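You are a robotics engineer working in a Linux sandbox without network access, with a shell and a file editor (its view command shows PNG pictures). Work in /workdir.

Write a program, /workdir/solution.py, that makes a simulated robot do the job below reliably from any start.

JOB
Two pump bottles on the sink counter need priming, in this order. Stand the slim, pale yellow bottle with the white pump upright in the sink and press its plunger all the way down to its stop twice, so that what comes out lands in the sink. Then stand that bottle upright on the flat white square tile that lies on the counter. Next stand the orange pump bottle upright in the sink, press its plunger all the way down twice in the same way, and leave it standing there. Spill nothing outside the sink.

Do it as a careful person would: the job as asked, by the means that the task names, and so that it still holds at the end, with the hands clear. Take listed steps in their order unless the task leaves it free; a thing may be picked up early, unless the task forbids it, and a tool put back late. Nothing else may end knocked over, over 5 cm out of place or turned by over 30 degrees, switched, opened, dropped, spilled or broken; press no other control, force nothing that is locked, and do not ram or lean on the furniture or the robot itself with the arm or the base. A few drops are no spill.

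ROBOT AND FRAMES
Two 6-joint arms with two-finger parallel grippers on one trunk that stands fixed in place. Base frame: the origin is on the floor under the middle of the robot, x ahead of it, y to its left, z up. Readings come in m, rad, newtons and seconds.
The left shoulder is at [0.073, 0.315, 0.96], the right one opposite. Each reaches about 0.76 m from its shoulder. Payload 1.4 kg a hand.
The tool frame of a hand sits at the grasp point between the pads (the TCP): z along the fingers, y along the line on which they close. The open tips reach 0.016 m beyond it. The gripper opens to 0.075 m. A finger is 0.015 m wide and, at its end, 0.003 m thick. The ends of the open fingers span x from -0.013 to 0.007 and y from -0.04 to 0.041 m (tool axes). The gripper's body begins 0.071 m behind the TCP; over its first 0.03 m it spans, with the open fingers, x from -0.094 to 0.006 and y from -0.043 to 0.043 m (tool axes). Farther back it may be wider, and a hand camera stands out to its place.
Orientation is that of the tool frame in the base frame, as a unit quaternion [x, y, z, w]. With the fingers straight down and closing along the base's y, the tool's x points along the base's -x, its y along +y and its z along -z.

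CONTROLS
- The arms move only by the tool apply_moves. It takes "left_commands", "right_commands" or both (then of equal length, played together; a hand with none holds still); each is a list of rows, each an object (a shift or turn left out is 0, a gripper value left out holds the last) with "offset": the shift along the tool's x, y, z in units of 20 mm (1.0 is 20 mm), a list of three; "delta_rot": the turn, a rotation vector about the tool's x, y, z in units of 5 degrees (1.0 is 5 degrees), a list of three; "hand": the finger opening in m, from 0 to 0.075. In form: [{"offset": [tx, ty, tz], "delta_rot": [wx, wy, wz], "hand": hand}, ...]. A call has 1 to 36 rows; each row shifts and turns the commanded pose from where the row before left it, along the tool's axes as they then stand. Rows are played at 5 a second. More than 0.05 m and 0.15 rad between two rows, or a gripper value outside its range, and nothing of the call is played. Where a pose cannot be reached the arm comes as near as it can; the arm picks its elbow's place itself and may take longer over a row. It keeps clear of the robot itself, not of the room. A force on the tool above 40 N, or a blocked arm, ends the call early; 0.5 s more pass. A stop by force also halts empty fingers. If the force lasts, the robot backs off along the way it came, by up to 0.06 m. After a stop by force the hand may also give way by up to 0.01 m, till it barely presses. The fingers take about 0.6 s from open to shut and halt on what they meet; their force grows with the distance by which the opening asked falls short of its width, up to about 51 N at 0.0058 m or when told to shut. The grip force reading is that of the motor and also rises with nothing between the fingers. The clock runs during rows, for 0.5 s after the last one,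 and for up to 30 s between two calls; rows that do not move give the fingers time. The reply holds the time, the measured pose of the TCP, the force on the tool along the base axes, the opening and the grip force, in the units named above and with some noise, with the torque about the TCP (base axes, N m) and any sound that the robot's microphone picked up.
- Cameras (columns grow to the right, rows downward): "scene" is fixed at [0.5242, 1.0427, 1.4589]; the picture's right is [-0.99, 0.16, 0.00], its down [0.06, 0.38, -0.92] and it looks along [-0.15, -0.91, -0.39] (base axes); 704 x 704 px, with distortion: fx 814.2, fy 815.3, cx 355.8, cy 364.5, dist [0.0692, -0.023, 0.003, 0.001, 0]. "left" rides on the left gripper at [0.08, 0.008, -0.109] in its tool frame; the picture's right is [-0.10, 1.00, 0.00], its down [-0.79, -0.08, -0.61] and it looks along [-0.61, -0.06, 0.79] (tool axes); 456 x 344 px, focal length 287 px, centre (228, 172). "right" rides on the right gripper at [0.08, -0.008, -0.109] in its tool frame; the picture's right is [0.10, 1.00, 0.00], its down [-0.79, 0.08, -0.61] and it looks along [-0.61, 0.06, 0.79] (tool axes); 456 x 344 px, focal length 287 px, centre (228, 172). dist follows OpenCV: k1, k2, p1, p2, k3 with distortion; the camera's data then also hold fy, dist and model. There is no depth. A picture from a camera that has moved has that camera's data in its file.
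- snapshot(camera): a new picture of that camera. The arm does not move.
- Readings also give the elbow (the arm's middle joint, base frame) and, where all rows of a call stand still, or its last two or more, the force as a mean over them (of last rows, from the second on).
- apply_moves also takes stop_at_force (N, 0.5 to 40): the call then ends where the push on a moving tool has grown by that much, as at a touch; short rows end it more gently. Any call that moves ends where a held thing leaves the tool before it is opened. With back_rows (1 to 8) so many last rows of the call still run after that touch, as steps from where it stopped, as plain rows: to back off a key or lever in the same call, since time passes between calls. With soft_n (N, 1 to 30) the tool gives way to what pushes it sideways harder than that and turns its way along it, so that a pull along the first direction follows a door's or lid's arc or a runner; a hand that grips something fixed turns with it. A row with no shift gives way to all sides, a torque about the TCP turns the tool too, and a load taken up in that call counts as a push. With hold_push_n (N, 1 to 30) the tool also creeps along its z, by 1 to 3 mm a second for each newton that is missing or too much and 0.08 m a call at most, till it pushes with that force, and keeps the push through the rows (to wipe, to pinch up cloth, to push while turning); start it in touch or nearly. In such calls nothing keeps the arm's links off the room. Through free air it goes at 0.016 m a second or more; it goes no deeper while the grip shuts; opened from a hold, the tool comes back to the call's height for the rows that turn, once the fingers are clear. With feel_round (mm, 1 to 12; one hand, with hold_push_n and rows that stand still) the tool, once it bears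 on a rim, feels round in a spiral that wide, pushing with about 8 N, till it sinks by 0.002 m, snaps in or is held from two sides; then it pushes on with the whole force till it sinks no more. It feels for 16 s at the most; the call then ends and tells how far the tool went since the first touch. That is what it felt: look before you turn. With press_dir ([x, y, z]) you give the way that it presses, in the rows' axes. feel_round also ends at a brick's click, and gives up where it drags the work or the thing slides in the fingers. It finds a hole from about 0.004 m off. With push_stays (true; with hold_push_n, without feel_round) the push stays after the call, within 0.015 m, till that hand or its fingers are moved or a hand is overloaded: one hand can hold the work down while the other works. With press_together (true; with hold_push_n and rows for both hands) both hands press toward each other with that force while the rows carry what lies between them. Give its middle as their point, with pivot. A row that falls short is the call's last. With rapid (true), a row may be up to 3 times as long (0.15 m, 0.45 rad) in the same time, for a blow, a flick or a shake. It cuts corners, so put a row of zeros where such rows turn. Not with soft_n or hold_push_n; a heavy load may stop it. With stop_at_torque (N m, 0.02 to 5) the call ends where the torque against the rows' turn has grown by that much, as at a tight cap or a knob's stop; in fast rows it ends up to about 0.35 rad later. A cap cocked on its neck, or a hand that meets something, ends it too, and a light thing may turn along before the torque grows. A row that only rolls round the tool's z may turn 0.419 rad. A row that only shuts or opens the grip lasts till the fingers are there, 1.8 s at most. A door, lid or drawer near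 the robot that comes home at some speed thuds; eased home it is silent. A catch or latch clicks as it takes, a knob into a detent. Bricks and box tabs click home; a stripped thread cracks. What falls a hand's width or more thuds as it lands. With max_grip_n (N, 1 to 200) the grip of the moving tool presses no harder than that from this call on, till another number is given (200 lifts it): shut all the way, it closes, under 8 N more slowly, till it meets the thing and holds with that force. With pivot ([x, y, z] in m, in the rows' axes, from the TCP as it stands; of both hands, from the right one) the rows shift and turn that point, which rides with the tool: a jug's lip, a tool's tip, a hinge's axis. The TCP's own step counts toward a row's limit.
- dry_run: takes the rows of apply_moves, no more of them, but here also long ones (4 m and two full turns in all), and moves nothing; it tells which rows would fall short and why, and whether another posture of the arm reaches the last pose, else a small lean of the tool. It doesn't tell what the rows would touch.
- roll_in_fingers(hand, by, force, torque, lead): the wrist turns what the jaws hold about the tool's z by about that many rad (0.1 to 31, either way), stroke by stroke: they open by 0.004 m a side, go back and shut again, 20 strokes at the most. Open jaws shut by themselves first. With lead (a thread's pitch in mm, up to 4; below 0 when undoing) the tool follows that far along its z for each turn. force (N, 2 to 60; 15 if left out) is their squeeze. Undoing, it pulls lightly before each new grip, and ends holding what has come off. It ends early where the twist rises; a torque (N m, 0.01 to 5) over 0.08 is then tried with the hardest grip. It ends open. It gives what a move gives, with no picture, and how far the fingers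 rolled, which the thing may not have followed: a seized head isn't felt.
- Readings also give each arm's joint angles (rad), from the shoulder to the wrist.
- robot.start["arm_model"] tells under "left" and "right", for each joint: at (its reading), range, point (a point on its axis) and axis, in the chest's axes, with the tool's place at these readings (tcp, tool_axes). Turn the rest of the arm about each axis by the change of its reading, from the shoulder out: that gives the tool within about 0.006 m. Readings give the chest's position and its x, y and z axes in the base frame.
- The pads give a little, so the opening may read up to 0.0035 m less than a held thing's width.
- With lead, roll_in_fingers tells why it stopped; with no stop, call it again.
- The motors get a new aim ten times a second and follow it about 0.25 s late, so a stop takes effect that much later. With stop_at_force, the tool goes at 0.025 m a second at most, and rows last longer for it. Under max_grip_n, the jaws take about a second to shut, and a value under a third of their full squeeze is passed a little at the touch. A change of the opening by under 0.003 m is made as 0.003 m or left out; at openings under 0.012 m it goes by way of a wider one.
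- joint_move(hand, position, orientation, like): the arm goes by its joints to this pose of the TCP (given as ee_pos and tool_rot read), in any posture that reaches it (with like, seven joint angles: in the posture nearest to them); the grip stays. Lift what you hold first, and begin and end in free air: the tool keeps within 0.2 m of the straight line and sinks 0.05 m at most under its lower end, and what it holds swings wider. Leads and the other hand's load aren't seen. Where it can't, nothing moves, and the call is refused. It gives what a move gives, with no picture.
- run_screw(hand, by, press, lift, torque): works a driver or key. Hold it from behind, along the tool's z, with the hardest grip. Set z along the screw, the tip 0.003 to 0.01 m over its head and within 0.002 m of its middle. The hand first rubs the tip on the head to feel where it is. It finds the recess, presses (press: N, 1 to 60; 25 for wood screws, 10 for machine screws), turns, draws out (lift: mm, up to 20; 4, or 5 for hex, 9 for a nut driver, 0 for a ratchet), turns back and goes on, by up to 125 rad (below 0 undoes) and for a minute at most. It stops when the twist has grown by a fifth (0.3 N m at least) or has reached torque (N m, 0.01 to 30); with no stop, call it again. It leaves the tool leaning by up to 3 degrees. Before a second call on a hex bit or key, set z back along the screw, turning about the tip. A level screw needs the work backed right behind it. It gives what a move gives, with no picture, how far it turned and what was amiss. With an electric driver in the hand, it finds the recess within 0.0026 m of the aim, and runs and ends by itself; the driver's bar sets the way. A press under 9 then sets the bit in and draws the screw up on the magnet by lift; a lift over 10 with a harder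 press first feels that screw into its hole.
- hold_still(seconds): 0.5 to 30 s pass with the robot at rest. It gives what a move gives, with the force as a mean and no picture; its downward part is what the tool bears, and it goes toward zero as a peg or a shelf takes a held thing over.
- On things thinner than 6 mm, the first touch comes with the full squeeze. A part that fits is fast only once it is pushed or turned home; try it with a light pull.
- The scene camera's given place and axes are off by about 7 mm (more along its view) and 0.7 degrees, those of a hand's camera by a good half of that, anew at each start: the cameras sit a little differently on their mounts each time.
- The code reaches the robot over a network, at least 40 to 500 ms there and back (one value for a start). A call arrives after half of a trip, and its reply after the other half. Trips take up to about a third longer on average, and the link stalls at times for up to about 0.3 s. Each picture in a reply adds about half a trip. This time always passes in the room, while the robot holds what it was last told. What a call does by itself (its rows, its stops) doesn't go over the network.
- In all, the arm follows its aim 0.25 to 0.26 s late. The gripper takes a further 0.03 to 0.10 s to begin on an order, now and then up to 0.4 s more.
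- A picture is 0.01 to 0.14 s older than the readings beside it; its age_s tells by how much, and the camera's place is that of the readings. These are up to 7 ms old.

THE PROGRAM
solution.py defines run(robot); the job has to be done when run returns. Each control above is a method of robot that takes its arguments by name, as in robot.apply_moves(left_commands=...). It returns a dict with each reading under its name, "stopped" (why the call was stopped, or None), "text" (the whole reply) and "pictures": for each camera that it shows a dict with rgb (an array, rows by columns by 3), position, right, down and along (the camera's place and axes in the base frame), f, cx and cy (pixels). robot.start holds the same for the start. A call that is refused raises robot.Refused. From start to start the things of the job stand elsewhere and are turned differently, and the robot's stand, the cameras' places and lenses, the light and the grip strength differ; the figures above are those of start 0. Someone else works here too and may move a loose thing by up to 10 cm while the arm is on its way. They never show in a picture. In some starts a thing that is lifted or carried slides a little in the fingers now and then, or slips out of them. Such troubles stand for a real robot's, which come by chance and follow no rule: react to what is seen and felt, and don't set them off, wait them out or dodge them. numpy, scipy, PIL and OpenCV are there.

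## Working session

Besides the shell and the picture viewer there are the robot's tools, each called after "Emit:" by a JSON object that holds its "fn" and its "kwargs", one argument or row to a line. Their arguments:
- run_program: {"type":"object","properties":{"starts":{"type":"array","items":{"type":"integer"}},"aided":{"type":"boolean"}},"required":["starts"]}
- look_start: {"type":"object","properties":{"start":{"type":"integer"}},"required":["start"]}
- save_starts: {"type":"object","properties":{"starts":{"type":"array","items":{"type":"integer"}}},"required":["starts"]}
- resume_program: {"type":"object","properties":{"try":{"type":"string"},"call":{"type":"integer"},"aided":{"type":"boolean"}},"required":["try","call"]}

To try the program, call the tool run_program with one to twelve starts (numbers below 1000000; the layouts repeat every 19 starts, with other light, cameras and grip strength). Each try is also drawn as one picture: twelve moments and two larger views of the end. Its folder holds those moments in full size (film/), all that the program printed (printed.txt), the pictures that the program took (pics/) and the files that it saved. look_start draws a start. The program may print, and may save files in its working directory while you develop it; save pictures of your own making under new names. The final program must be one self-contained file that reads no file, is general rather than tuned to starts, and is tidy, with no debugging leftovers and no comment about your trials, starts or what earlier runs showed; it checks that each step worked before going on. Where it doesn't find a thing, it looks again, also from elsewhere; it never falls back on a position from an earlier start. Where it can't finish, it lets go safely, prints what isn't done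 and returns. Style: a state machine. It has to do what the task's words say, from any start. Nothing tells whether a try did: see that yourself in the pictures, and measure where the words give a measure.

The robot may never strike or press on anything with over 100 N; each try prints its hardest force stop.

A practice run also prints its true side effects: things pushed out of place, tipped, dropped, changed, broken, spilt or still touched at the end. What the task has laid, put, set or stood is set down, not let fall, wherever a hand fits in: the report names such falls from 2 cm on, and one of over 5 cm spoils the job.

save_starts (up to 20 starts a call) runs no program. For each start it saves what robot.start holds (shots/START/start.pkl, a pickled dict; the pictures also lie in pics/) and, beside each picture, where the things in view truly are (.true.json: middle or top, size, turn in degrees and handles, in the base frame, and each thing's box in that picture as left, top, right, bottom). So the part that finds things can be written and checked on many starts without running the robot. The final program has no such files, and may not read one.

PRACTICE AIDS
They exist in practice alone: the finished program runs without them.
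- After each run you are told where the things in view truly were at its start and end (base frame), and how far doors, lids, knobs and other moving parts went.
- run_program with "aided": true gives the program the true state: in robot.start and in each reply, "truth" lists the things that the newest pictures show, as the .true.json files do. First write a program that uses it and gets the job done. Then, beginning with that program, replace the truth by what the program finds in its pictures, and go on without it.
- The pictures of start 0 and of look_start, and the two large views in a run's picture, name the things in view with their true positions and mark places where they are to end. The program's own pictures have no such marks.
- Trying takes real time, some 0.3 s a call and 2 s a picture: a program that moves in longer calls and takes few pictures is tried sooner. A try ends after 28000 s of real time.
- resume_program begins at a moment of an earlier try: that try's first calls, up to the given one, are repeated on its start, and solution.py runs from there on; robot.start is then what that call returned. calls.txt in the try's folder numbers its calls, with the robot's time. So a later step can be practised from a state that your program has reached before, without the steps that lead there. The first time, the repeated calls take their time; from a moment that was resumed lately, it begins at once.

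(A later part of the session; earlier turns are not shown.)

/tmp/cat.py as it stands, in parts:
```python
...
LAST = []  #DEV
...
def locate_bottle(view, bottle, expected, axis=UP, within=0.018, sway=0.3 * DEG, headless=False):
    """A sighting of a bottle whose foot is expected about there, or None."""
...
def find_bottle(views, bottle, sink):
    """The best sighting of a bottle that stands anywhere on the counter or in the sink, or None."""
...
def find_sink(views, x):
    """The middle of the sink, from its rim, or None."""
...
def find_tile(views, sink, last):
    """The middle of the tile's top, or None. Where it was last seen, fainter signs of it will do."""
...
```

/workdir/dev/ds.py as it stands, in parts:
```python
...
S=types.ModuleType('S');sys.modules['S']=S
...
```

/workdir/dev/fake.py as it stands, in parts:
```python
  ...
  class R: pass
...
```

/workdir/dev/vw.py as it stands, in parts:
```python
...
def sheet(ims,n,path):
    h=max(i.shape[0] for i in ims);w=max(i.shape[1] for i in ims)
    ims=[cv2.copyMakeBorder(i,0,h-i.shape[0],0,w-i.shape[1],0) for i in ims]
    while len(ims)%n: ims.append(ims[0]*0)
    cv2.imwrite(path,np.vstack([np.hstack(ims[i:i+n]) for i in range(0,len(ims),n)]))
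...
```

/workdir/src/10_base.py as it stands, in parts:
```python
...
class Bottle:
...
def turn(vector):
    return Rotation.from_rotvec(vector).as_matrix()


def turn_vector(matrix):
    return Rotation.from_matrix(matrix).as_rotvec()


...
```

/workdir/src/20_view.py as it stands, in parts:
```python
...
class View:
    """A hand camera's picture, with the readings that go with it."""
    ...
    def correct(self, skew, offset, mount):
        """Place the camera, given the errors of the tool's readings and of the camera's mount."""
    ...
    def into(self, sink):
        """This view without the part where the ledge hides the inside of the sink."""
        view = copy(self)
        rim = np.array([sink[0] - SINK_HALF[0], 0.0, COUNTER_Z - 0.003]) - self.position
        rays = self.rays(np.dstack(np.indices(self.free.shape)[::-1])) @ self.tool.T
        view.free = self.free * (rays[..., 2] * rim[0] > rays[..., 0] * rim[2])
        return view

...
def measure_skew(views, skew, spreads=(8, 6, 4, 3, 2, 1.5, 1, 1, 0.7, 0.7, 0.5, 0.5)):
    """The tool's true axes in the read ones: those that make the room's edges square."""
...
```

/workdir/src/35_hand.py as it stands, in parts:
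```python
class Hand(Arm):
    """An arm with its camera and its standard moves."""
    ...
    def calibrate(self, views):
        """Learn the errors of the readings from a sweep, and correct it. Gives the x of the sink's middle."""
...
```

Emit:
{"fn": "run_program", "kwargs": {
  "starts": [2010,2011,2012,2013,2014,2015,2016,2017,2018,2025,31337,54321],
  "aided": false
}}

```text
start 2010: the program ran to its end; ended at 368 s after 221 calls; force stops 0; side effects: none; picture: runs/019_start2010/film.png
truly, at the start (base frame, m): cleanser bottle middle [0.444, 0.497, 0.966], turned -114.0 degrees; cleanser bottle pump middle [0.442, 0.498, 1.079], slid to -0.0 (shut 0.0, open 0.013); white swatch tile middle [0.46, -0.288, 0.884], turned 168.0 degrees; shower oil bottle middle [0.443, -0.082, 0.969], turned -32.0 degrees; shower oil bottle pump middle [0.442, -0.084, 1.084], slid to -0.0 (shut 0.0, open 0.013); nail brush middle [0.51, 0.512, 0.893], turned -75.0 degrees; soap drawer middle [0.558, 0.535, 0.747], slid to 0.0 (shut 0.0, open 0.366); measuring beaker middle [0.61, -0.228, 0.935], turned -90.0 degrees; thermometer stand middle [0.59, 0.592, 0.925], turned -90.0 degrees; wax pot middle [0.52, 0.77, 0.925], turned -90.0 degrees; dental drawer middle [0.558, -0.46, 0.747], slid to 0.0 (shut 0.0, open 0.366); bath thermometer middle [0.59, 0.592, 0.98], turned -90.0 degrees; white electric toothbrush middle [0.65, -0.49, 0.994], turned -90.0 degrees; wax warmer heat dial middle [0.648, 0.726, 0.916], turned to 0.0 degrees (shut 0.0, open 180.0); mask spatula middle [0.489, 0.93, 0.882], turned -20.0 degrees
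truly, at the end (base frame, m): cleanser bottle middle [0.457, -0.281, 0.974], turned -172.0 degrees; cleanser bottle pump middle [0.457, -0.279, 1.087], slid to -0.0 (shut 0.0, open 0.013); white swatch tile middle [0.46, -0.288, 0.884], turned 168.0 degrees; shower oil bottle middle [0.55, -0.098, 0.813], turned -43.0 degrees; shower oil bottle pump middle [0.549, -0.1, 0.928], slid to -0.0 (shut 0.0, open 0.013); nail brush middle [0.51, 0.512, 0.893], turned -75.0 degrees; measuring beaker middle [0.61, -0.228, 0.935], turned -90.0 degrees; bath thermometer middle [0.59, 0.592, 0.98], turned -90.0 degrees
truly, parts that move: cleanser bottle pump slides from 0 (shut) to 13 (open) mm: -0 at the start, -0 to 13 on the way, -0 at the end; shower oil bottle pump slides from 0 (shut) to 13 (open) mm: -0 at the start, -0 to 13 on the way, -0 at the end; soap drawer slides from 0 (shut) to 366 (open) mm: 0 at the start, 0 to 0 on the way, 0 at the end; dental drawer slides from 0 (shut) to 366 (open) mm: 0 at the start, 0 to 0 on the way, 0 at the end; wax warmer heat dial turns from 0 (shut) to 180 (open) degrees: 0 at the start, 0 to 0 on the way, 0 at the end; bath thermometer key slides from 0 (shut) to 3 (open) mm: -0 at the start, -0 to -0 on the way, -0 at the end; sensor soap dispenser switch turns from 0 (shut) to 56 (open) degrees: -0 at the start, -0 to -0 on the way, -0 at the end; wax warmer lid turns from 0 (shut) to 100 (open) degrees: -0 at the start, -0 to -0 on the way, -0 at the end
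APPROACH: the pale yellow bottle does not stand where it was

start 2011: the program ran to its end; ended at 317 s after 205 calls; force stops 0; side effects: none; picture: runs/019_start2011/film.png
truly, at the start (base frame, m): cleanser bottle middle [0.465, 0.186, 0.966], turned -91.0 degrees; care sink top [0.645, -0.06, 0.724], turned -90.0 degrees; cleanser bottle pump middle [0.463, 0.186, 1.079], slid to -0.0 (shut 0.0, open 0.013); white swatch tile middle [0.491, -0.496, 0.884], turned -128.0 degrees; shower oil bottle middle [0.421, -0.215, 0.969], turned 40.0 degrees; shower oil bottle pump middle [0.422, -0.217, 1.084], slid to -0.0 (shut 0.0, open 0.013); measuring beaker middle [0.61, -0.34, 0.935], turned -90.0 degrees; soap drawer middle [0.558, 0.435, 0.747], slid to 0.0 (shut 0.0, open 0.366); dental drawer middle [0.558, -0.56, 0.747], slid to 0.0 (shut 0.0, open 0.366); toothbrush middle [0.48, -0.68, 0.889], turned 0.0 degrees
truly, at the end (base frame, m): cleanser bottle middle [0.485, -0.492, 0.974], turned -158.0 degrees; care sink top [0.645, -0.06, 0.724], turned -90.0 degrees; cleanser bottle pump middle [0.484, -0.49, 1.087], slid to -0.0 (shut 0.0, open 0.013); white swatch tile middle [0.491, -0.496, 0.884], turned -128.0 degrees; shower oil bottle middle [0.543, -0.195, 0.813], turned 41.0 degrees; shower oil bottle pump middle [0.544, -0.196, 0.928], slid to -0.0 (shut 0.0, open 0.013); nail brush middle [0.51, 0.4, 0.893], turned -75.0 degrees; measuring beaker middle [0.61, -0.34, 0.935], turned -90.0 degrees
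truly, parts that move: cleanser bottle pump slides from 0 (shut) to 13 (open) mm: -0 at the start, -0 to 13 on the way, -0 at the end; shower oil bottle pump slides from 0 (shut) to 13 (open) mm: -0 at the start, -0 to 13 on the way, -0 at the end; soap drawer slides from 0 (shut) to 366 (open) mm: 0 at the start, 0 to 0 on the way, 0 at the end; dental drawer slides from 0 (shut) to 366 (open) mm: 0 at the start, 0 to 0 on the way, 0 at the end; bath thermometer key slides from 0 (shut) to 3 (open) mm: -0 at the start, -0 to -0 on the way, -0 at the end; sensor soap dispenser switch turns from 0 (shut) to 56 (open) degrees: -0 at the start, -0 to -0 on the way, -0 at the end; swan neck tap heat knob turns from 0 (shut) to 90 (open) degrees: 0 at the start, 0 to 0 on the way, 0 at the end; swan neck tap lever turns from 0 (shut) to 60 (open) degrees: 0 at the start, 0 to 0 on the way, 0 at the end

start 2012: the program ran to its end; ended at 400 s after 234 calls; force stops 0; side effects: none; picture: runs/019_start2012/film.png
truly, at the start (base frame, m): cleanser bottle middle [0.447, 0.132, 0.966], turned 95.0 degrees; cleanser bottle pump middle [0.449, 0.132, 1.079], slid to -0.0 (shut 0.0, open 0.013); white swatch tile middle [0.54, -0.437, 0.884], turned 13.0 degrees; shower oil bottle middle [0.442, -0.176, 0.969], turned -108.0 degrees; shower oil bottle pump middle [0.44, -0.175, 1.084], slid to -0.0 (shut 0.0, open 0.013); nail brush middle [0.51, 0.428, 0.893], turned -75.0 degrees; measuring beaker middle [0.61, -0.312, 0.935], turned -90.0 degrees; soap drawer middle [0.558, 0.485, 0.747], slid to 0.0 (shut 0.0, open 0.366); dental drawer middle [0.558, -0.51, 0.747], slid to 0.0 (shut 0.0, open 0.366); bath thermometer middle [0.59, 0.508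, 0.98], turned -90.0 degrees; toothbrush middle [0.48, -0.63, 0.889], turned 0.0 degrees; white electric toothbrush middle [0.65, -0.54, 0.994], turned -90.0 degrees
truly, at the end (base frame, m): cleanser bottle middle [0.522, -0.418, 0.974], turned 35.0 degrees; cleanser bottle pump middle [0.523, -0.42, 1.087], slid to -0.0 (shut 0.0, open 0.013); white swatch tile middle [0.54, -0.437, 0.884], turned 13.0 degrees; shower oil bottle middle [0.544, -0.151, 0.813], turned -111.0 degrees; shower oil bottle pump middle [0.542, -0.151, 0.928], slid to -0.0 (shut 0.0, open 0.013); nail brush middle [0.51, 0.428, 0.893], turned -75.0 degrees; bath thermometer middle [0.59, 0.508, 0.98], turned -90.0 degrees; measuring beaker middle [0.61, -0.312, 0.935], turned -90.0 degrees; thermometer stand middle [0.59, 0.508, 0.925], turned -90.0 degrees
truly, parts that move: cleanser bottle pump slides from 0 (shut) to 13 (open) mm: -0 at the start, -0 to 13 on the way, -0 at the end; shower oil bottle pump slides from 0 (shut) to 13 (open) mm: -0 at the start, -0 to 13 on the way, -0 at the end; soap drawer slides from 0 (shut) to 366 (open) mm: 0 at the start, 0 to 0 on the way, 0 at the end; dental drawer slides from 0 (shut) to 366 (open) mm: 0 at the start, 0 to 0 on the way, 0 at the end; bath thermometer key slides from 0 (shut) to 3 (open) mm: -0 at the start, -0 to -0 on the way, -0 at the end; sensor soap dispenser switch turns from 0 (shut) to 56 (open) degrees: -0 at the start, -0 to -0 on the way, -0 at the end; swan neck tap heat knob turns from 0 (shut) to 90 (open) degrees: 0 at the start, 0 to 0 on the way, 0 at the end; swan neck tap lever turns from 0 (shut) to 60 (open) degrees: 0 at the start, 0 to 0 on the way, 0 at the end
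PICK: the orange bottle slid in the fingers
RECOVER: the right arm was stopped: stopped in row 1 (right hand): the held thing left the tool; the commanded pose is now the measured one
PICK: the right arm was stopped: stopped in row 5 (right hand): the held thing left the tool; the commanded pose is now the measured one

start 2013: the program ran to its end; ended at 321 s after 209 calls; force stops 0; side effects: none; picture: runs/019_start2013/film.png
truly, at the start (base frame, m): cleanser bottle middle [0.596, 0.349, 0.966], turned 163.0 degrees; cleanser bottle pump middle [0.596, 0.351, 1.079], slid to -0.0 (shut 0.0, open 0.013); white swatch tile middle [0.49, -0.462, 0.884], turned -9.0 degrees; shower oil bottle middle [0.483, -0.143, 0.969], turned 163.0 degrees; shower oil bottle pump middle [0.484, -0.141, 1.084], slid to -0.0 (shut 0.0, open 0.013); nail brush middle [0.52, 0.4, 0.893], turned -75.0 degrees; measuring beaker middle [0.62, -0.34, 0.935], turned -90.0 degrees; thermometer stand middle [0.6, 0.48, 0.925], turned -90.0 degrees; bath thermometer key middle [0.588, 0.48, 1.027], slid to -0.0 (shut 0.0, open 0.003); bath thermometer middle [0.6, 0.48, 0.98], turned -90.0 degrees; soap drawer middle [0.608, 0.485, 0.747], slid to 0.0 (shut 0.0, open 0.366); dental drawer middle [0.608, -0.51, 0.747], slid to 0.0 (shut 0.0, open 0.366); toothbrush middle [0.53, -0.63, 0.889], turned 0.0 degrees; white electric toothbrush middle [0.7, -0.54, 0.994], turned -90.0 degrees
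truly, at the end (base frame, m): cleanser bottle middle [0.486, -0.461, 0.974], turned 79.0 degrees; cleanser bottle pump middle [0.487, -0.462, 1.087], slid to -0.0 (shut 0.0, open 0.013); white swatch tile middle [0.49, -0.462, 0.884], turned -9.0 degrees; shower oil bottle middle [0.592, -0.139, 0.813], turned 155.0 degrees; shower oil bottle pump middle [0.592, -0.137, 0.928], slid to -0.0 (shut 0.0, open 0.013); nail brush middle [0.52, 0.4, 0.893], turned -75.0 degrees; bath thermometer key middle [0.588, 0.48, 1.027], slid to -0.0 (shut 0.0, open 0.003); bath thermometer middle [0.6, 0.48, 0.98], turned -90.0 degrees; measuring beaker middle [0.62, -0.34, 0.935], turned -90.0 degrees; thermometer stand middle [0.6, 0.48, 0.925], turned -90.0 degrees
truly, parts that move: cleanser bottle pump slides from 0 (shut) to 13 (open) mm: -0 at the start, -0 to 13 on the way, -0 at the end; shower oil bottle pump slides from 0 (shut) to 13 (open) mm: -0 at the start, -0 to 13 on the way, -0 at the end; bath thermometer key slides from 0 (shut) to 3 (open) mm: -0 at the start, -0 to -0 on the way, -0 at the end; soap drawer slides from 0 (shut) to 366 (open) mm: 0 at the start, 0 to 0 on the way, 0 at the end; dental drawer slides from 0 (shut) to 366 (open) mm: 0 at the start, 0 to 0 on the way, 0 at the end; sensor soap dispenser switch turns from 0 (shut) to 56 (open) degrees: -0 at the start, -0 to -0 on the way, -0 at the end; wax warmer heat dial turns from 0 (shut) to 180 (open) degrees: 0 at the start, 0 to 0 on the way, 0 at the end; wax warmer lid turns from 0 (shut) to 100 (open) degrees: -0 at the start, -0 to -0 on the way, -0 at the end

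start 2014: the program ran to its end; ended at 318 s after 223 calls; force stops 0; side effects: none; picture: runs/019_start2014/film.png
truly, at the start (base frame, m): cleanser bottle middle [0.459, 0.51, 0.966], turned -68.0 degrees; cleanser bottle pump middle [0.457, 0.509, 1.079], slid to -0.0 (shut 0.0, open 0.013); white swatch tile middle [0.492, -0.261, 0.884], turned -127.0 degrees; shower oil bottle middle [0.49, -0.043, 0.969], turned 42.0 degrees; shower oil bottle pump middle [0.491, -0.044, 1.084], slid to -0.0 (shut 0.0, open 0.013); toothbrush middle [0.53, -0.48, 0.889], turned 0.0 degrees; dental drawer middle [0.608, -0.36, 0.747], slid to 0.0 (shut 0.0, open 0.366); measuring beaker middle [0.66, -0.126, 0.935], turned -90.0 degrees; white electric toothbrush middle [0.7, -0.39, 0.994], turned -90.0 degrees; rolled face cloth middle [0.558, -0.63, 0.899]; soap drawer middle [0.608, 0.635, 0.747], slid to 0.0 (shut 0.0, open 0.366); bath thermometer key middle [0.628, 0.694, 1.027], slid to -0.0 (shut 0.0, open 0.003); bath thermometer middle [0.64, 0.694, 0.98], turned -90.0 degrees
truly, at the end (base frame, m): cleanser bottle middle [0.498, -0.254, 0.974], turned -150.0 degrees; cleanser bottle pump middle [0.497, -0.252, 1.087], slid to -0.0 (shut 0.0, open 0.013); white swatch tile middle [0.492, -0.261, 0.884], turned -128.0 degrees; shower oil bottle middle [0.594, -0.017, 0.813], turned 38.0 degrees; shower oil bottle pump middle [0.595, -0.018, 0.928], slid to -0.0 (shut 0.0, open 0.013)
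truly, parts that move: cleanser bottle pump slides from 0 (shut) to 13 (open) mm: -0 at the start, -0 to 13 on the way, -0 at the end; shower oil bottle pump slides from 0 (shut) to 13 (open) mm: -0 at the start, -0 to 13 on the way, -0 at the end; dental drawer slides from 0 (shut) to 366 (open) mm: 0 at the start, 0 to 0 on the way, 0 at the end; soap drawer slides from 0 (shut) to 366 (open) mm: 0 at the start, 0 to 0 on the way, 0 at the end; bath thermometer key slides from 0 (shut) to 3 (open) mm: -0 at the start, -0 to -0 on the way, -0 at the end; sensor soap dispenser switch turns from 0 (shut) to 56 (open) degrees: -0 at the start, -0 to -0 on the way, -0 at the end; wax warmer heat dial turns from 0 (shut) to 180 (open) degrees: 0 at the start, 0 to 0 on the way, 0 at the end; swan neck tap heat knob turns from 0 (shut) to 90 (open) degrees: 0 at the start, 0 to 0 on the way, 0 at the end

start 2015: the program ran to its end; ended at 297 s after 202 calls; force stops 0; side effects: none; picture: runs/019_start2015/film.png
truly, at the start (base frame, m): cleanser bottle middle [0.491, 0.2, 0.966], turned -15.0 degrees; cleanser bottle pump middle [0.491, 0.198, 1.079], slid to -0.0 (shut 0.0, open 0.013); white swatch tile middle [0.456, -0.373, 0.884], turned 102.0 degrees; shower oil bottle middle [0.42, -0.17, 0.969], turned -89.0 degrees; shower oil bottle pump middle [0.418, -0.17, 1.084], slid to -0.0 (shut 0.0, open 0.013); nail brush middle [0.494, 0.35, 0.893], turned -75.0 degrees; thermometer stand middle [0.574, 0.43, 0.925], turned -90.0 degrees; measuring beaker middle [0.594, -0.39, 0.935], turned -90.0 degrees; soap drawer middle [0.558, 0.435, 0.747], slid to 0.0 (shut 0.0, open 0.366); bath thermometer middle [0.574, 0.43, 0.98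], turned -90.0 degrees; dental drawer middle [0.558, -0.56, 0.747], slid to 0.0 (shut 0.0, open 0.366); wax pot middle [0.52, 0.67, 0.925], turned -90.0 degrees
truly, at the end (base frame, m): cleanser bottle middle [0.453, -0.37, 0.974], turned -73.0 degrees; cleanser bottle pump middle [0.451, -0.371, 1.087], slid to -0.0 (shut 0.0, open 0.013); white swatch tile middle [0.456, -0.373, 0.884], turned 102.0 degrees; shower oil bottle middle [0.543, -0.189, 0.813], turned -97.0 degrees; shower oil bottle pump middle [0.541, -0.189, 0.928], slid to -0.0 (shut 0.0, open 0.013); nail brush middle [0.494, 0.35, 0.893], turned -75.0 degrees; bath thermometer middle [0.574, 0.43, 0.98], turned -90.0 degrees; thermometer stand middle [0.574, 0.43, 0.925], turned -90.0 degrees; measuring beaker middle [0.594, -0.39, 0.935], turned -90.0 degrees
truly, parts that move: cleanser bottle pump slides from 0 (shut) to 13 (open) mm: -0 at the start, -0 to 13 on the way, -0 at the end; shower oil bottle pump slides from 0 (shut) to 13 (open) mm: -0 at the start, -0 to 13 on the way, -0 at the end; soap drawer slides from 0 (shut) to 366 (open) mm: 0 at the start, 0 to 0 on the way, 0 at the end; dental drawer slides from 0 (shut) to 366 (open) mm: 0 at the start, 0 to 0 on the way, 0 at the end; bath thermometer key slides from 0 (shut) to 3 (open) mm: -0 at the start, -0 to -0 on the way, -0 at the end; sensor soap dispenser switch turns from 0 (shut) to 56 (open) degrees: -0 at the start, -0 to -0 on the way, -0 at the end; swan neck tap heat knob turns from 0 (shut) to 90 (open) degrees: 0 at the start, 0 to 0 on the way, 0 at the end; swan neck tap lever turns from 0 (shut) to 60 (open) degrees: 0 at the start, 0 to 0 on the way, 0 at the end

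start 2016: the program ran to its end; ended at 357 s after 248 calls; force stops 0; side effects: none; picture: runs/019_start2016/film.png
truly, at the start (base frame, m): cleanser bottle middle [0.539, 0.266, 0.966], turned -23.0 degrees; cleanser bottle pump middle [0.538, 0.264, 1.079], slid to -0.0 (shut 0.0, open 0.013); white swatch tile middle [0.555, -0.472, 0.884], turned -2.0 degrees; shower oil bottle middle [0.529, -0.271, 0.969], turned 146.0 degrees; shower oil bottle pump middle [0.53, -0.269, 1.084], slid to -0.0 (shut 0.0, open 0.013); nail brush middle [0.61, 0.36, 0.893], turned -75.0 degrees; soap drawer middle [0.658, 0.385, 0.747], slid to 0.0 (shut 0.0, open 0.366); thermometer stand middle [0.69, 0.44, 0.925], turned -90.0 degrees; measuring beaker middle [0.71, -0.38, 0.935], turned -90.0 degrees; bath thermometer middle [0.69, 0.44, 0.98], turned -90.0 degrees; wax pot middle [0.62, 0.62, 0.925], turned -90.0 degrees
truly, at the end (base frame, m): cleanser bottle middle [0.542, -0.471, 0.974], turned -153.0 degrees; cleanser bottle pump middle [0.541, -0.47, 1.087], slid to -0.0 (shut 0.0, open 0.013); white swatch tile middle [0.555, -0.472, 0.884], turned -2.0 degrees; shower oil bottle middle [0.644, -0.24, 0.813], turned 141.0 degrees; shower oil bottle pump middle [0.646, -0.238, 0.928], slid to -0.0 (shut 0.0, open 0.013); nail brush middle [0.61, 0.36, 0.893], turned -75.0 degrees
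truly, parts that move: cleanser bottle pump slides from 0 (shut) to 13 (open) mm: -0 at the start, -0 to 13 on the way, -0 at the end; shower oil bottle pump slides from 0 (shut) to 13 (open) mm: -0 at the start, -0 to 13 on the way, -0 at the end; soap drawer slides from 0 (shut) to 366 (open) mm: 0 at the start, 0 to 0 on the way, 0 at the end; bath thermometer key slides from 0 (shut) to 3 (open) mm: -0 at the start, -0 to -0 on the way, -0 at the end; sensor soap dispenser switch turns from 0 (shut) to 56 (open) degrees: -0 at the start, -0 to -0 on the way, -0 at the end; wax warmer heat dial turns from 0 (shut) to 180 (open) degrees: 0 at the start, 0 to 0 on the way, 0 at the end; wax warmer lid turns from 0 (shut) to 100 (open) degrees: -0 at the start, -0 to -0 on the way, -0 at the end; swan neck tap heat knob turns from 0 (shut) to 90 (open) degrees: 0 at the start, 0 to 0 on the way, 0 at the end
CARRY: the left arm was stopped: stopped in row 6 (left hand): the held thing left the tool; the commanded pose is now the measured one

start 2017: the program ran to its end; ended at 312 s after 204 calls; force stops 0; side effects: none; picture: runs/019_start2017/film.png
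truly, at the start (base frame, m): cleanser bottle middle [0.422, 0.201, 0.966], turned -40.0 degrees; cleanser bottle pump middle [0.421, 0.2, 1.079], slid to -0.0 (shut 0.0, open 0.013); white swatch tile middle [0.497, -0.415, 0.884], turned -115.0 degrees; shower oil bottle middle [0.477, -0.285, 0.969], turned -17.0 degrees; shower oil bottle pump middle [0.476, -0.287, 1.084], slid to -0.0 (shut 0.0, open 0.013); nail brush middle [0.51, 0.462, 0.893], turned -75.0 degrees; measuring beaker middle [0.61, -0.278, 0.935], turned -90.0 degrees; soap drawer middle [0.558, 0.485, 0.747], slid to 0.0 (shut 0.0, open 0.366); thermometer stand middle [0.59, 0.542, 0.925], turned -90.0 degrees; bath thermometer middle [0.59, 0.542, 0.98], turned -90.0 degrees; dental drawer middle [0.558, -0.51, 0.747], slid to 0.0 (shut 0.0, open 0.366)
truly, at the end (base frame, m): cleanser bottle middle [0.488, -0.42, 0.974], turned -108.0 degrees; cleanser bottle pump middle [0.486, -0.42, 1.087], slid to -0.0 (shut 0.0, open 0.013); white swatch tile middle [0.497, -0.415, 0.884], turned -115.0 degrees; shower oil bottle middle [0.543, -0.147, 0.813], turned -6.0 degrees; shower oil bottle pump middle [0.542, -0.149, 0.928], slid to -0.0 (shut 0.0, open 0.013); nail brush middle [0.51, 0.462, 0.893], turned -75.0 degrees; measuring beaker middle [0.61, -0.278, 0.935], turned -90.0 degrees; bath thermometer middle [0.59, 0.542, 0.98], turned -90.0 degrees
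truly, parts that move: cleanser bottle pump slides from 0 (shut) to 13 (open) mm: -0 at the start, -0 to 13 on the way, -0 at the end; shower oil bottle pump slides from 0 (shut) to 13 (open) mm: -0 at the start, -0 to 13 on the way, -0 at the end; soap drawer slides from 0 (shut) to 366 (open) mm: 0 at the start, 0 to 0 on the way, 0 at the end; dental drawer slides from 0 (shut) to 366 (open) mm: 0 at the start, 0 to 0 on the way, 0 at the end; bath thermometer key slides from 0 (shut) to 3 (open) mm: -0 at the start, -0 to -0 on the way, -0 at the end; white electric toothbrush key slides from 0 (shut) to 2 (open) mm: -0 at the start, -0 to -0 on the way, -0 at the end; sensor soap dispenser switch turns from 0 (shut) to 56 (open) degrees: -0 at the start, -0 to -0 on the way, -0 at the end; swan neck tap heat knob turns from 0 (shut) to 90 (open) degrees: 0 at the start, 0 to 0 on the way, 0 at the end

start 2018: the program ran to its end; ended at 305 s after 198 calls; force stops 0; side effects: none; picture: runs/019_start2018/film.png
truly, at the start (base frame, m): cleanser bottle middle [0.428, 0.225, 0.966], turned -141.0 degrees; care sink top [0.645, -0.01, 0.724], turned -90.0 degrees; cleanser bottle pump middle [0.427, 0.226, 1.079], slid to -0.0 (shut 0.0, open 0.013); white swatch tile middle [0.45, -0.443, 0.884], turned 162.0 degrees; shower oil bottle middle [0.427, -0.269, 0.969], turned -139.0 degrees; shower oil bottle pump middle [0.426, -0.267, 1.084], slid to -0.0 (shut 0.0, open 0.013); nail brush middle [0.51, 0.434, 0.893], turned -75.0 degrees; toothbrush middle [0.48, -0.63, 0.889], turned 0.0 degrees; dental drawer middle [0.558, -0.51, 0.747], slid to 0.0 (shut 0.0, open 0.366); measuring beaker middle [0.61, -0.306, 0.935],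 turned -90.0 degrees; soap drawer middle [0.558, 0.485, 0.747], slid to 0.0 (shut 0.0, open 0.366); thermometer stand middle [0.59, 0.514, 0.925], turned -90.0 degrees; bath thermometer middle [0.59, 0.514, 0.98], turned -90.0 degrees; white electric toothbrush key middle [0.636, -0.54, 0.98], slid to -0.0 (shut 0.0, open 0.002); white electric toothbrush middle [0.65, -0.54, 0.994], turned -90.0 degrees
truly, at the end (base frame, m): cleanser bottle middle [0.451, -0.438, 0.974], turned 147.0 degrees; cleanser bottle pump middle [0.452, -0.436, 1.087], slid to -0.0 (shut 0.0, open 0.013); white swatch tile middle [0.45, -0.443, 0.884], turned 163.0 degrees; shower oil bottle middle [0.543, -0.137, 0.813], turned -114.0 degrees; shower oil bottle pump middle [0.542, -0.136, 0.928], slid to -0.0 (shut 0.0, open 0.013); nail brush middle [0.51, 0.434, 0.893], turned -75.0 degrees; measuring beaker middle [0.61, -0.306, 0.935], turned -90.0 degrees; bath thermometer middle [0.59, 0.514, 0.98], turned -90.0 degrees; thermometer stand middle [0.59, 0.514, 0.925], turned -90.0 degrees
truly, parts that move: cleanser bottle pump slides from 0 (shut) to 13 (open) mm: -0 at the start, -0 to 13 on the way, -0 at the end; shower oil bottle pump slides from 0 (shut) to 13 (open) mm: -0 at the start, -0 to 13 on the way, -0 at the end; dental drawer slides from 0 (shut) to 366 (open) mm: 0 at the start, 0 to 0 on the way, 0 at the end; soap drawer slides from 0 (shut) to 366 (open) mm: 0 at the start, 0 to 0 on the way, 0 at the end; white electric toothbrush key slides from 0 (shut) to 2 (open) mm: -0 at the start, -0 to -0 on the way, -0 at the end; bath thermometer key slides from 0 (shut) to 3 (open) mm: -0 at the start, -0 to -0 on the way, -0 at the end; sensor soap dispenser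 switch turns from 0 (shut) to 56 (open) degrees: -0 at the start, -0 to -0 on the way, -0 at the end; swan neck tap heat knob turns from 0 (shut) to 90 (open) degrees: 0 at the start, 0 to 0 on the way, 0 at the end

start 2025: the program ran to its end; ended at 403 s after 229 calls; force stops 0; side effects: none; picture: runs/019_start2025/film.png
truly, at the start (base frame, m): cleanser bottle middle [0.597, 0.368, 0.966], turned -134.0 degrees; care sink top [0.645, -0.01, 0.724], turned -90.0 degrees; cleanser bottle pump middle [0.596, 0.369, 1.079], slid to -0.0 (shut 0.0, open 0.013); white swatch tile middle [0.442, -0.312, 0.884], turned -97.0 degrees; shower oil bottle middle [0.411, -0.081, 0.969], turned -97.0 degrees; shower oil bottle pump middle [0.409, -0.081, 1.084], slid to -0.0 (shut 0.0, open 0.013); measuring beaker middle [0.61, -0.274, 0.935], turned -90.0 degrees; soap drawer middle [0.558, 0.485, 0.747], slid to 0.0 (shut 0.0, open 0.366); dental drawer middle [0.558, -0.51, 0.747], slid to 0.0 (shut 0.0, open 0.366); toothbrush middle [0.48, -0.63, 0.889], turned 0.0 degrees; bath thermometer middle [0.59, 0.546, 0.98], turned -90.0 degrees; white electric toothbrush middle [0.65, -0.54, 0.994], turned -90.0 degrees
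truly, at the end (base frame, m): cleanser bottle middle [0.438, -0.309, 0.974], turned 143.0 degrees; care sink top [0.645, -0.01, 0.724], turned -90.0 degrees; cleanser bottle pump middle [0.439, -0.308, 1.087], slid to -0.0 (shut 0.0, open 0.013); white swatch tile middle [0.442, -0.312, 0.884], turned -97.0 degrees; shower oil bottle middle [0.542, -0.139, 0.813], turned -110.0 degrees; shower oil bottle pump middle [0.54, -0.139, 0.928], slid to -0.0 (shut 0.0, open 0.013); nail brush middle [0.51, 0.466, 0.893], turned -75.0 degrees; measuring beaker middle [0.61, -0.274, 0.935], turned -90.0 degrees; bath thermometer middle [0.59, 0.546, 0.98], turned -90.0 degrees
truly, parts that move: cleanser bottle pump slides from 0 (shut) to 13 (open) mm: -0 at the start, -0 to 13 on the way, -0 at the end; shower oil bottle pump slides from 0 (shut) to 13 (open) mm: -0 at the start, -0 to 13 on the way, -0 at the end; soap drawer slides from 0 (shut) to 366 (open) mm: 0 at the start, 0 to 0 on the way, 0 at the end; dental drawer slides from 0 (shut) to 366 (open) mm: 0 at the start, 0 to 0 on the way, 0 at the end; bath thermometer key slides from 0 (shut) to 3 (open) mm: -0 at the start, -0 to -0 on the way, -0 at the end; sensor soap dispenser switch turns from 0 (shut) to 56 (open) degrees: -0 at the start, -0 to -0 on the way, -0 at the end; wax warmer heat dial turns from 0 (shut) to 180 (open) degrees: 0 at the start, 0 to 0 on the way, 0 at the end; wax warmer lid turns from 0 (shut) to 100 (open) degrees: -0 at the start, -0 to -0 on the way, -0 at the end

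start 31337: the program ran to its end; ended at 332 s after 205 calls; force stops 0; side effects: none; picture: runs/019_start31337/film.png
truly, at the start (base frame, m): cleanser bottle middle [0.506, 0.357, 0.966], turned 18.0 degrees; care sink top [0.645, -0.01, 0.724], turned -90.0 degrees; cleanser bottle pump middle [0.507, 0.355, 1.079], slid to -0.0 (shut 0.0, open 0.013); white swatch tile middle [0.456, -0.313, 0.884], turned -163.0 degrees; shower oil bottle middle [0.452, -0.132, 0.969], turned 128.0 degrees; shower oil bottle pump middle [0.454, -0.131, 1.084], slid to -0.0 (shut 0.0, open 0.013); nail brush middle [0.51, 0.448, 0.893], turned -75.0 degrees; thermometer stand middle [0.59, 0.528, 0.925], turned -90.0 degrees; soap drawer middle [0.558, 0.485, 0.747], slid to 0.0 (shut 0.0, open 0.366); wax pot middle [0.52, 0.72, 0.925], turned -90.0 degrees; bath thermometer middle [0.59, 0.528, 0.98], turned -90.0 degrees; measuring beaker middle [0.61, -0.292, 0.935], turned -90.0 degrees; dental drawer middle [0.558, -0.51, 0.747], slid to 0.0 (shut 0.0, open 0.366); wax warmer heat dial middle [0.648, 0.676, 0.916], turned to 0.0 degrees (shut 0.0, open 180.0); mask spatula middle [0.489, 0.88, 0.882], turned -20.0 degrees; white electric toothbrush middle [0.65, -0.54, 0.994], turned -90.0 degrees
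truly, at the end (base frame, m): cleanser bottle middle [0.451, -0.31, 0.974], turned -49.0 degrees; care sink top [0.645, -0.01, 0.724], turned -90.0 degrees; cleanser bottle pump middle [0.45, -0.311, 1.087], slid to -0.0 (shut 0.0, open 0.013); white swatch tile middle [0.456, -0.313, 0.884], turned -163.0 degrees; shower oil bottle middle [0.542, -0.145, 0.813], turned 123.0 degrees; shower oil bottle pump middle [0.544, -0.144, 0.928], slid to -0.0 (shut 0.0, open 0.013); nail brush middle [0.51, 0.448, 0.893], turned -75.0 degrees; measuring beaker middle [0.61, -0.292, 0.935], turned -90.0 degrees; bath thermometer middle [0.59, 0.528, 0.98], turned -90.0 degrees; thermometer stand middle [0.59, 0.528, 0.925], turned -90.0 degrees
truly, parts that move: cleanser bottle pump slides from 0 (shut) to 13 (open) mm: -0 at the start, -0 to 13 on the way, -0 at the end; shower oil bottle pump slides from 0 (shut) to 13 (open) mm: -0 at the start, -0 to 13 on the way, -0 at the end; soap drawer slides from 0 (shut) to 366 (open) mm: 0 at the start, 0 to 0 on the way, 0 at the end; dental drawer slides from 0 (shut) to 366 (open) mm: 0 at the start, 0 to 0 on the way, 0 at the end; wax warmer heat dial turns from 0 (shut) to 180 (open) degrees: 0 at the start, 0 to 0 on the way, 0 at the end; bath thermometer key slides from 0 (shut) to 3 (open) mm: -0 at the start, -0 to -0 on the way, -0 at the end; sensor soap dispenser switch turns from 0 (shut) to 56 (open) degrees: -0 at the start, -0 to -0 on the way, -0 at the end; wax warmer lid turns from 0 (shut) to 100 (open) degrees: -0 at the start, -0 to -0 on the way, -0 at the end

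start 54321: the program ran to its end; ended at 359 s after 258 calls; force stops 0; side effects: none; picture: runs/019_start54321/film.png
truly, at the start (base frame, m): cleanser bottle middle [0.459, 0.51, 0.966], turned -68.0 degrees; cleanser bottle pump middle [0.457, 0.509, 1.079], slid to -0.0 (shut 0.0, open 0.013); white swatch tile middle [0.492, -0.261, 0.884], turned -127.0 degrees; shower oil bottle middle [0.49, -0.043, 0.969], turned 42.0 degrees; shower oil bottle pump middle [0.491, -0.044, 1.084], slid to -0.0 (shut 0.0, open 0.013); toothbrush middle [0.53, -0.48, 0.889], turned 0.0 degrees; dental drawer middle [0.608, -0.36, 0.747], slid to 0.0 (shut 0.0, open 0.366); measuring beaker middle [0.66, -0.126, 0.935], turned -90.0 degrees; white electric toothbrush middle [0.7, -0.39, 0.994], turned -90.0 degrees; rolled face cloth middle [0.558, -0.63, 0.899]; soap drawer middle [0.608, 0.635, 0.747], slid to 0.0 (shut 0.0, open 0.366); bath thermometer middle [0.64, 0.694, 0.98], turned -90.0 degrees; toothbrush charger middle [0.82, -0.39, 0.902], turned -90.0 degrees
truly, at the end (base frame, m): cleanser bottle middle [0.49, -0.255, 0.974], turned -150.0 degrees; cleanser bottle pump middle [0.489, -0.253, 1.087], slid to -0.0 (shut 0.0, open 0.013); white swatch tile middle [0.492, -0.261, 0.884], turned -127.0 degrees; shower oil bottle middle [0.6, 0.003, 0.813], turned 42.0 degrees; shower oil bottle pump middle [0.602, 0.002, 0.928], slid to -0.0 (shut 0.0, open 0.013); toothbrush middle [0.53, -0.48, 0.889], turned 0.0 degrees
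truly, parts that move: cleanser bottle pump slides from 0 (shut) to 13 (open) mm: -0 at the start, -0 to 13 on the way, -0 at the end; shower oil bottle pump slides from 0 (shut) to 13 (open) mm: -0 at the start, -0 to 13 on the way, -0 at the end; dental drawer slides from 0 (shut) to 366 (open) mm: 0 at the start, 0 to 0 on the way, 0 at the end; soap drawer slides from 0 (shut) to 366 (open) mm: 0 at the start, 0 to 0 on the way, 0 at the end; bath thermometer key slides from 0 (shut) to 3 (open) mm: -0 at the start, -0 to -0 on the way, -0 at the end; sensor soap dispenser switch turns from 0 (shut) to 56 (open) degrees: -0 at the start, -0 to -0 on the way, -0 at the end; wax warmer heat dial turns from 0 (shut) to 180 (open) degrees: 0 at the start, 0 to 0 on the way, 0 at the end; swan neck tap heat knob turns from 0 (shut) to 90 (open) degrees: 0 at the start, 0 to 0 on the way, 0 at the end
PICK: the pale yellow bottle slid in the fingers
```

```bash
cd /workdir && python - <<'E'
import sys,glob,cv2,json,numpy as np
sys.path.insert(0,'dev');from vw import sheet
def show(run,sel,out,k=.55,cols=5):
    fs=sorted(glob.glob(f'runs/019_start{run}/pics/*.png'));ims=[]
    for f in [fs[i] for i in sel]:
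        im=cv2.resize(cv2.imread(f)[::-1,::-1],(int(456*k),int(344*k)),interpolation=cv2.INTER_AREA)
        cv2.putText(im,f'{run} '+f.split('/')[-1][:-4],(4,14),0,.45,(0,255,255));ims.append(im)
    sheet(ims,cols,out)
show(2010,[3,4]+list(range(11,19)),'v/a.png')
show(2016,list(range(11,21)),'v/b.png')
for run in (2010,2016,2012):
    print(run,' '.join(f"{f.split('/')[-1][:5]}:{','.join(f'{100*x:.0f}' for x in json.load(open(f))['position'])}" for f in sorted(glob.glob(f'runs/019_start{run}/pics/*.json'))[11:66]))
E
```

```text
2010 028_l:20,38,110 030_l:27,42,109 034_l:32,44,108 038_l:32,44,111 041_l:43,16,112 043_l:43,16,96 052_l:43,16,92 056_l:42,16,95 063_l:42,16,96 070_l:41,16,95 073_l:41,16,94 087_l:42,16,97 093_l:41,16,95 096_l:41,16,94 109_l:42,16,95 113_l:13,28,114 116_r:12,-26,115 118_r:13,-30,115 123_r:30,5,100 127_l:13,28,114 129_r:12,-27,115 131_r:13,-30,115 136_r:30,1,100 138_r:36,7,96 144_r:41,7,92 147_r:42,7,92 151_r:42,7,96 153_r:13,-27,116 156_r:33,-29,110 162_r:32,-29,108 166_r:31,-29,111 169_r:13,-30,115 171_r:12,-26,115 176_r:21,-21,111 178_r:28,-17,110 181_r:32,-15,109 185_r:33,-14,113 187_r:43,-14,113 189_r:43,-14,97 197_r:43,-14,94 200_r:42,-14,96 210_r:42,-15,98 215_r:41,-15,96 219_r:41,-15,95 221_r:41,-15,95 233_r:41,-15,98 238_r:41,-15,96 241_r:41,-15,95 253_r:42,-15,96 256_r:13,-30,115 258_r:13,-27,115
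2016 026_l:27,29,110 029_l:35,28,108 032_l:41,28,107 036_l:41,28,110 039_l:48,11,106 041_l:51,10,94 049_l:52,9,92 053_l:51,10,94 059_l:51,10,97 065_l:50,10,95 068_l:50,10,94 082_l:51,10,97 086_l:51,10,97 092_l:50,10,95 096_l:50,10,94 098_l:50,10,94 111_l:51,10,94 115_l:51,10,91 119_l:51,10,94 125_l:13,27,115 127_r:14,-30,116 129_r:13,-33,116 134_l:37,15,101 136_l:45,11,96 142_l:49,9,92 145_l:49,9,96 148_l:41,11,111 153_l:42,11,108 157_l:41,11,111 160_l:13,27,115 162_r:14,-30,116 164_r:13,-33,116 169_r:32,-12,108 171_r:40,-8,105 175_r:44,-5,104 178_r:44,-5,108 180_r:14,-30,115 183_r:42,-43,109 191_r:42,-43,105 195_r:41,-43,107 198_r:14,-33,116 200_r:14,-30,116 205_r:27,-29,112 207_r:35,-29,110 210_r:40,-29,109 213_r:40,-29,112 216_r:48,-27,109 218_r:52,-26,97 224_r:52,-26,94 228_r:51,-26,95 233_r:51,-27,97 238_r:51,-26,96 242_r:51,-27,94 244_r:51,-27,94 258_r:51,-27,97
2012 027_l:21,24,111 030_l:28,21,109 033_l:33,19,108 037_l:33,19,111 040_l:42,16,112 042_l:42,16,96 050_l:42,16,93 054_l:41,16,95 059_l:41,16,97 065_l:41,17,95 069_l:41,17,94 083_l:42,16,97 089_l:41,16,95 092_l:41,16,94 105_l:41,16,95 109_l:13,28,115 111_r:13,-28,117 113_r:13,-32,117 118_r:34,-8,103 121_r:39,0,97 126_r:43,4,93 130_r:43,4,97 133_r:13,-29,116 135_r:40,-39,113 144_r:40,-40,109 148_r:39,-39,112 151_r:13,-32,117 153_r:13,-28,117 158_r:19,-26,113 160_r:26,-23,111 163_r:31,-22,109 167_r:32,-21,113 173_r:13,-32,117 175_r:13,-28,117 179_r:19,-26,113 181_r:26,-23,111 185_r:31,-21,109 191_r:13,-32,117 194_r:13,-28,117 198_r:19,-26,113 200_r:25,-23,111 205_r:30,-22,109 208_r:31,-21,113 210_r:42,-19,113 212_r:42,-19,97 220_r:42,-19,94 223_r:41,-19,96 228_r:41,-19,98 233_r:40,-19,96 236_r:40,-19,95 246_r:40,-19,98 251_r:40,-19,96 254_r:40,-19,95 266_r:41,-19,96 270_r:13,-32,117
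```

View /workdir/v/a.png

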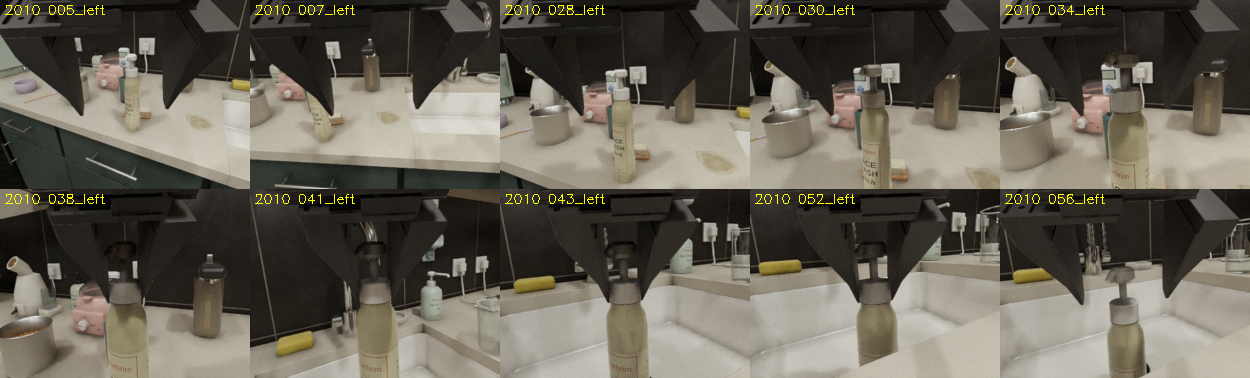

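```bash
cd /workdir && cat > dev/ps.py <<'E'
import sys,glob,cv2
sys.path.insert(0,'/workdir/dev');from vw import sheet
k=float(sys.argv[1]);ims=[]
for a in sys.argv[3:]:
    r,ids=a.split(':')
    for i in ids.split(','):
        f=glob.glob(f"/workdir/runs/{r.replace('_','_start')}/pics/{int(i):03d}_*.png")[0]
        im=cv2.resize(cv2.imread(f)[::-1,::-1],(int(456*k),int(344*k)),interpolation=cv2.INTER_AREA)
        cv2.putText(im,r[4:]+' '+f.split('/')[-1][:-4],(4,14),0,.45,(0,255,255));ims.append(im)
sheet(ims,int(sys.argv[2]),'/workdir/v/a.png')
E
python dev/ps.py .7 4 019_2010:113,123,127,136 019_2016:145,148,153,157 019_2012:133,135,144,151
```

```text
(no output)
```

View /workdir/v/a.png

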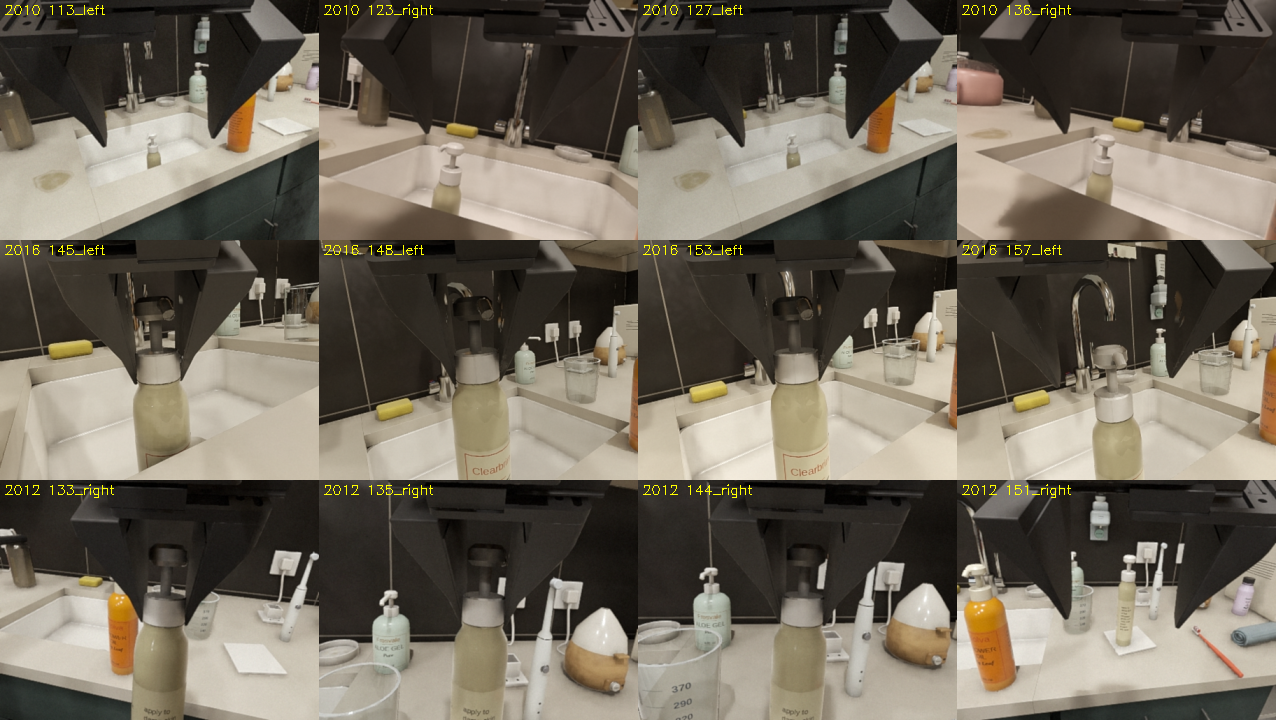

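```bash
cd /workdir/dev && cat ds.py | head -20; cat > re19.py <<'E'
import os;os.environ['OMP_NUM_THREADS']='1'
from ds import *
import glob,json,cv2
st=pickle.load(open('/workdir/shots/0/start.pkl','rb'))
def seat(s):
    p=st['pictures'][s];R=Rot.from_quat(st[s+'_tool_rot']).as_matrix()
    return R.T@(np.array(p['position'])-st[s+'_ee_pos']),R.T@S.turn(S.turn_vector(np.c_[p['right'],p['down'],p['along']]))
def view(f,opening=.075):
    j=json.load(open(f[:-4]+'.json'));j['rgb']=cv2.imread(f)[...,::-1];s='left' if 'left' in f[-10:] else 'right'
    t,A=seat(s);R=S.turn(S.turn_vector(np.c_[j['right'],j['down'],j['along']]))@A.T
    return S.View(j,np.array(j['position'])-R@t,R,opening)
class Rb: start=st
def setup(run):
    fs=sorted(glob.glob(f'/workdir/runs/{run}/pics/*.png'));H={};V={};xs=[]
    for s in('left','right'):
        H[s]=S.Hand(Rb,s);V[s]=[view(f) for f in fs[3:11] if s in f[-10:]];xs.append(H[s].calibrate(V[s]))
    sink=S.find_sink(V['left']+V['right'],np.mean(xs))
    def get(n,opening=.075):
        f=glob.glob(f'/workdir/runs/{run}/pics/{n:03d}_*.png')[0];h=H['left' if 'left' in f[-10:] else 'right']
        return view(f,opening).correct(h.skew,h.offset,h.mount)
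    return H,V,xs,sink,get
Y=S.Bottle('y',0.0185,0.173,1.7,S.pale_yellow);O=S.Bottle('o',0.026,0.178,3.3,S.orange)
if __name__=='__main__':
    np.set_printoptions(precision=3,suppress=True)
    H,V,xs,sink,get=setup('019_start2012');h=H['right']
    print('xs',xs,'sink',sink,'skew',np.degrees(S.turn_vector(h.skew)),'off',h.offset,'mount',h.mount)
    print('tile survey',S.find_tile(V['right'],sink,None),'held',S.find_tile([get(133,.027)],sink,None),'true .540 -.437')
    print('orange survey',S.find_bottle(V['right'],O,sink).foot,'true .442 -.176; tcp at grip',get(163).tcp)
    for n in(133,135,144):
        v=get(n,.027);print(n,'tcp',v.tcp,'skew here',np.degrees(S.turn_vector(S.measure_skew([v],h.skew))))
    print('after',S.find_bottle([get(151)],Y,sink).foot,S.find_tile([get(151)],sink,None),'true .522 -.418')
    H,V,xs,sink,get=setup('019_start2010')
    print('xs',xs,'sink',sink,[np.degrees(S.turn_vector(h.skew)) for h in H.values()])
    for ns,m in(((113,116,118),123),((127,129,131),136)):
        f=S.find_bottle([get(n) for n in ns],Y,sink).foot;print(f);f[2]=.724
        print(m,S.locate_bottle(get(m).into(sink),Y,f,within=.03),S.LAST[0],S.LAST[2:])
    print('tcp at grip',get(147).tcp)
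E
python re19.py
```

```text
import pickle,glob,numpy as np,re,sys,cv2,functools
sys.path[:0]=['/workdir/dev']
from scipy.spatial.transform import Rotation as Rot
from vw import sheet
from fake import layout
@functools.lru_cache(4)
def log(r): return pickle.load(open(f'/workdir/runs/{r}/log.pkl','rb'))
def runs(pat=''): return [p.split('/')[-2] for p in sorted(glob.glob('/workdir/runs/*/log.pkl')) if int(p.split('/')[-2][:3])>=7 and re.search(pat,p.split('/')[-2])]
def snaps(rp='',tp=''):
    for r in runs(rp):
        for i,e in enumerate(log(r)):
            if e['kind']=='snap' and e['cam']!='scene' and re.search(tp,e['cam']+' '+e['tag']):
                e=dict(e,run=r,i=i,pic=e['r']['pictures'][e['cam']],id=f"{r[:3]}_{r[9:]}:{i}")
                e['pos']=np.array(e['reading'][e['cam']+'_ee_pos']);e['rot']=Rot.from_quat(e['reading'][e['cam']+'_tool_rot']).as_matrix()
                e['sink_true']=sink(r);yield e
@functools.lru_cache(None)
def sink(r): return np.array(layout(int(r[9:])%19)['care sink']['top'][:2])
def bottle(e,yellow):
    n='cleanser bottle' if yellow else 'shower oil bottle';T=e['truth']
    if n not in T: return None,None
xs [np.float64(0.6426666666666666), np.float64(0.6359999999999999)] sink [ 0.639 -0.015] skew [-0.141  5.747 -3.29 ] off [ 0.     0.    -0.027] mount [-0.002  0.004  0.003]
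tile survey [ 0.527 -0.426  0.888] held [ 0.532 -0.429  0.888] true .540 -.437
orange survey [ 0.444 -0.171  0.867] true .442 -.176; tcp at grip [ 0.436 -0.169  1.047]
133 tcp [ 0.261 -0.276  1.096] skew here [ 0.164  6.18  -3.265]
135 tcp [ 0.534 -0.428  1.089] skew here [-1.434  4.397 -3.341]
144 tcp [ 0.527 -0.428  1.048] skew here [-1.33   5.079 -3.723]
after [ 0.525 -0.423  0.878] None true .522 -.418
xs [np.float64(0.6479999999999999), np.float64(0.6413333333333332)] sink [0.645 0.048] [array([-0.481,  2.99 ,  0.503]), array([-0.574,  5.941, -3.242])]
[0.573 0.092 0.713]
123 Sighting(foot=array([0.537, 0.133, 0.732]), axis=array([ 0.002, -0.004,  1.   ]), edges=np.float64(0.4439153039445737), hue=np.float32(0.93398637), extent=148) [0.537 0.133 0.732] [np.float64(0.4439153039445737), np.float32(0.93398637), 148]
[0.552 0.109 0.725]
136 Sighting(foot=array([0.536, 0.134, 0.734]), axis=array([ 0.019, -0.036,  0.999]), edges=np.float64(0.5333364877970128), hue=np.float32(0.9294262), extent=151) [0.536 0.134 0.734] [np.float64(0.5333364877970128), np.float32(0.9294262), 151]
tcp at grip [0.543 0.121 0.902]
```

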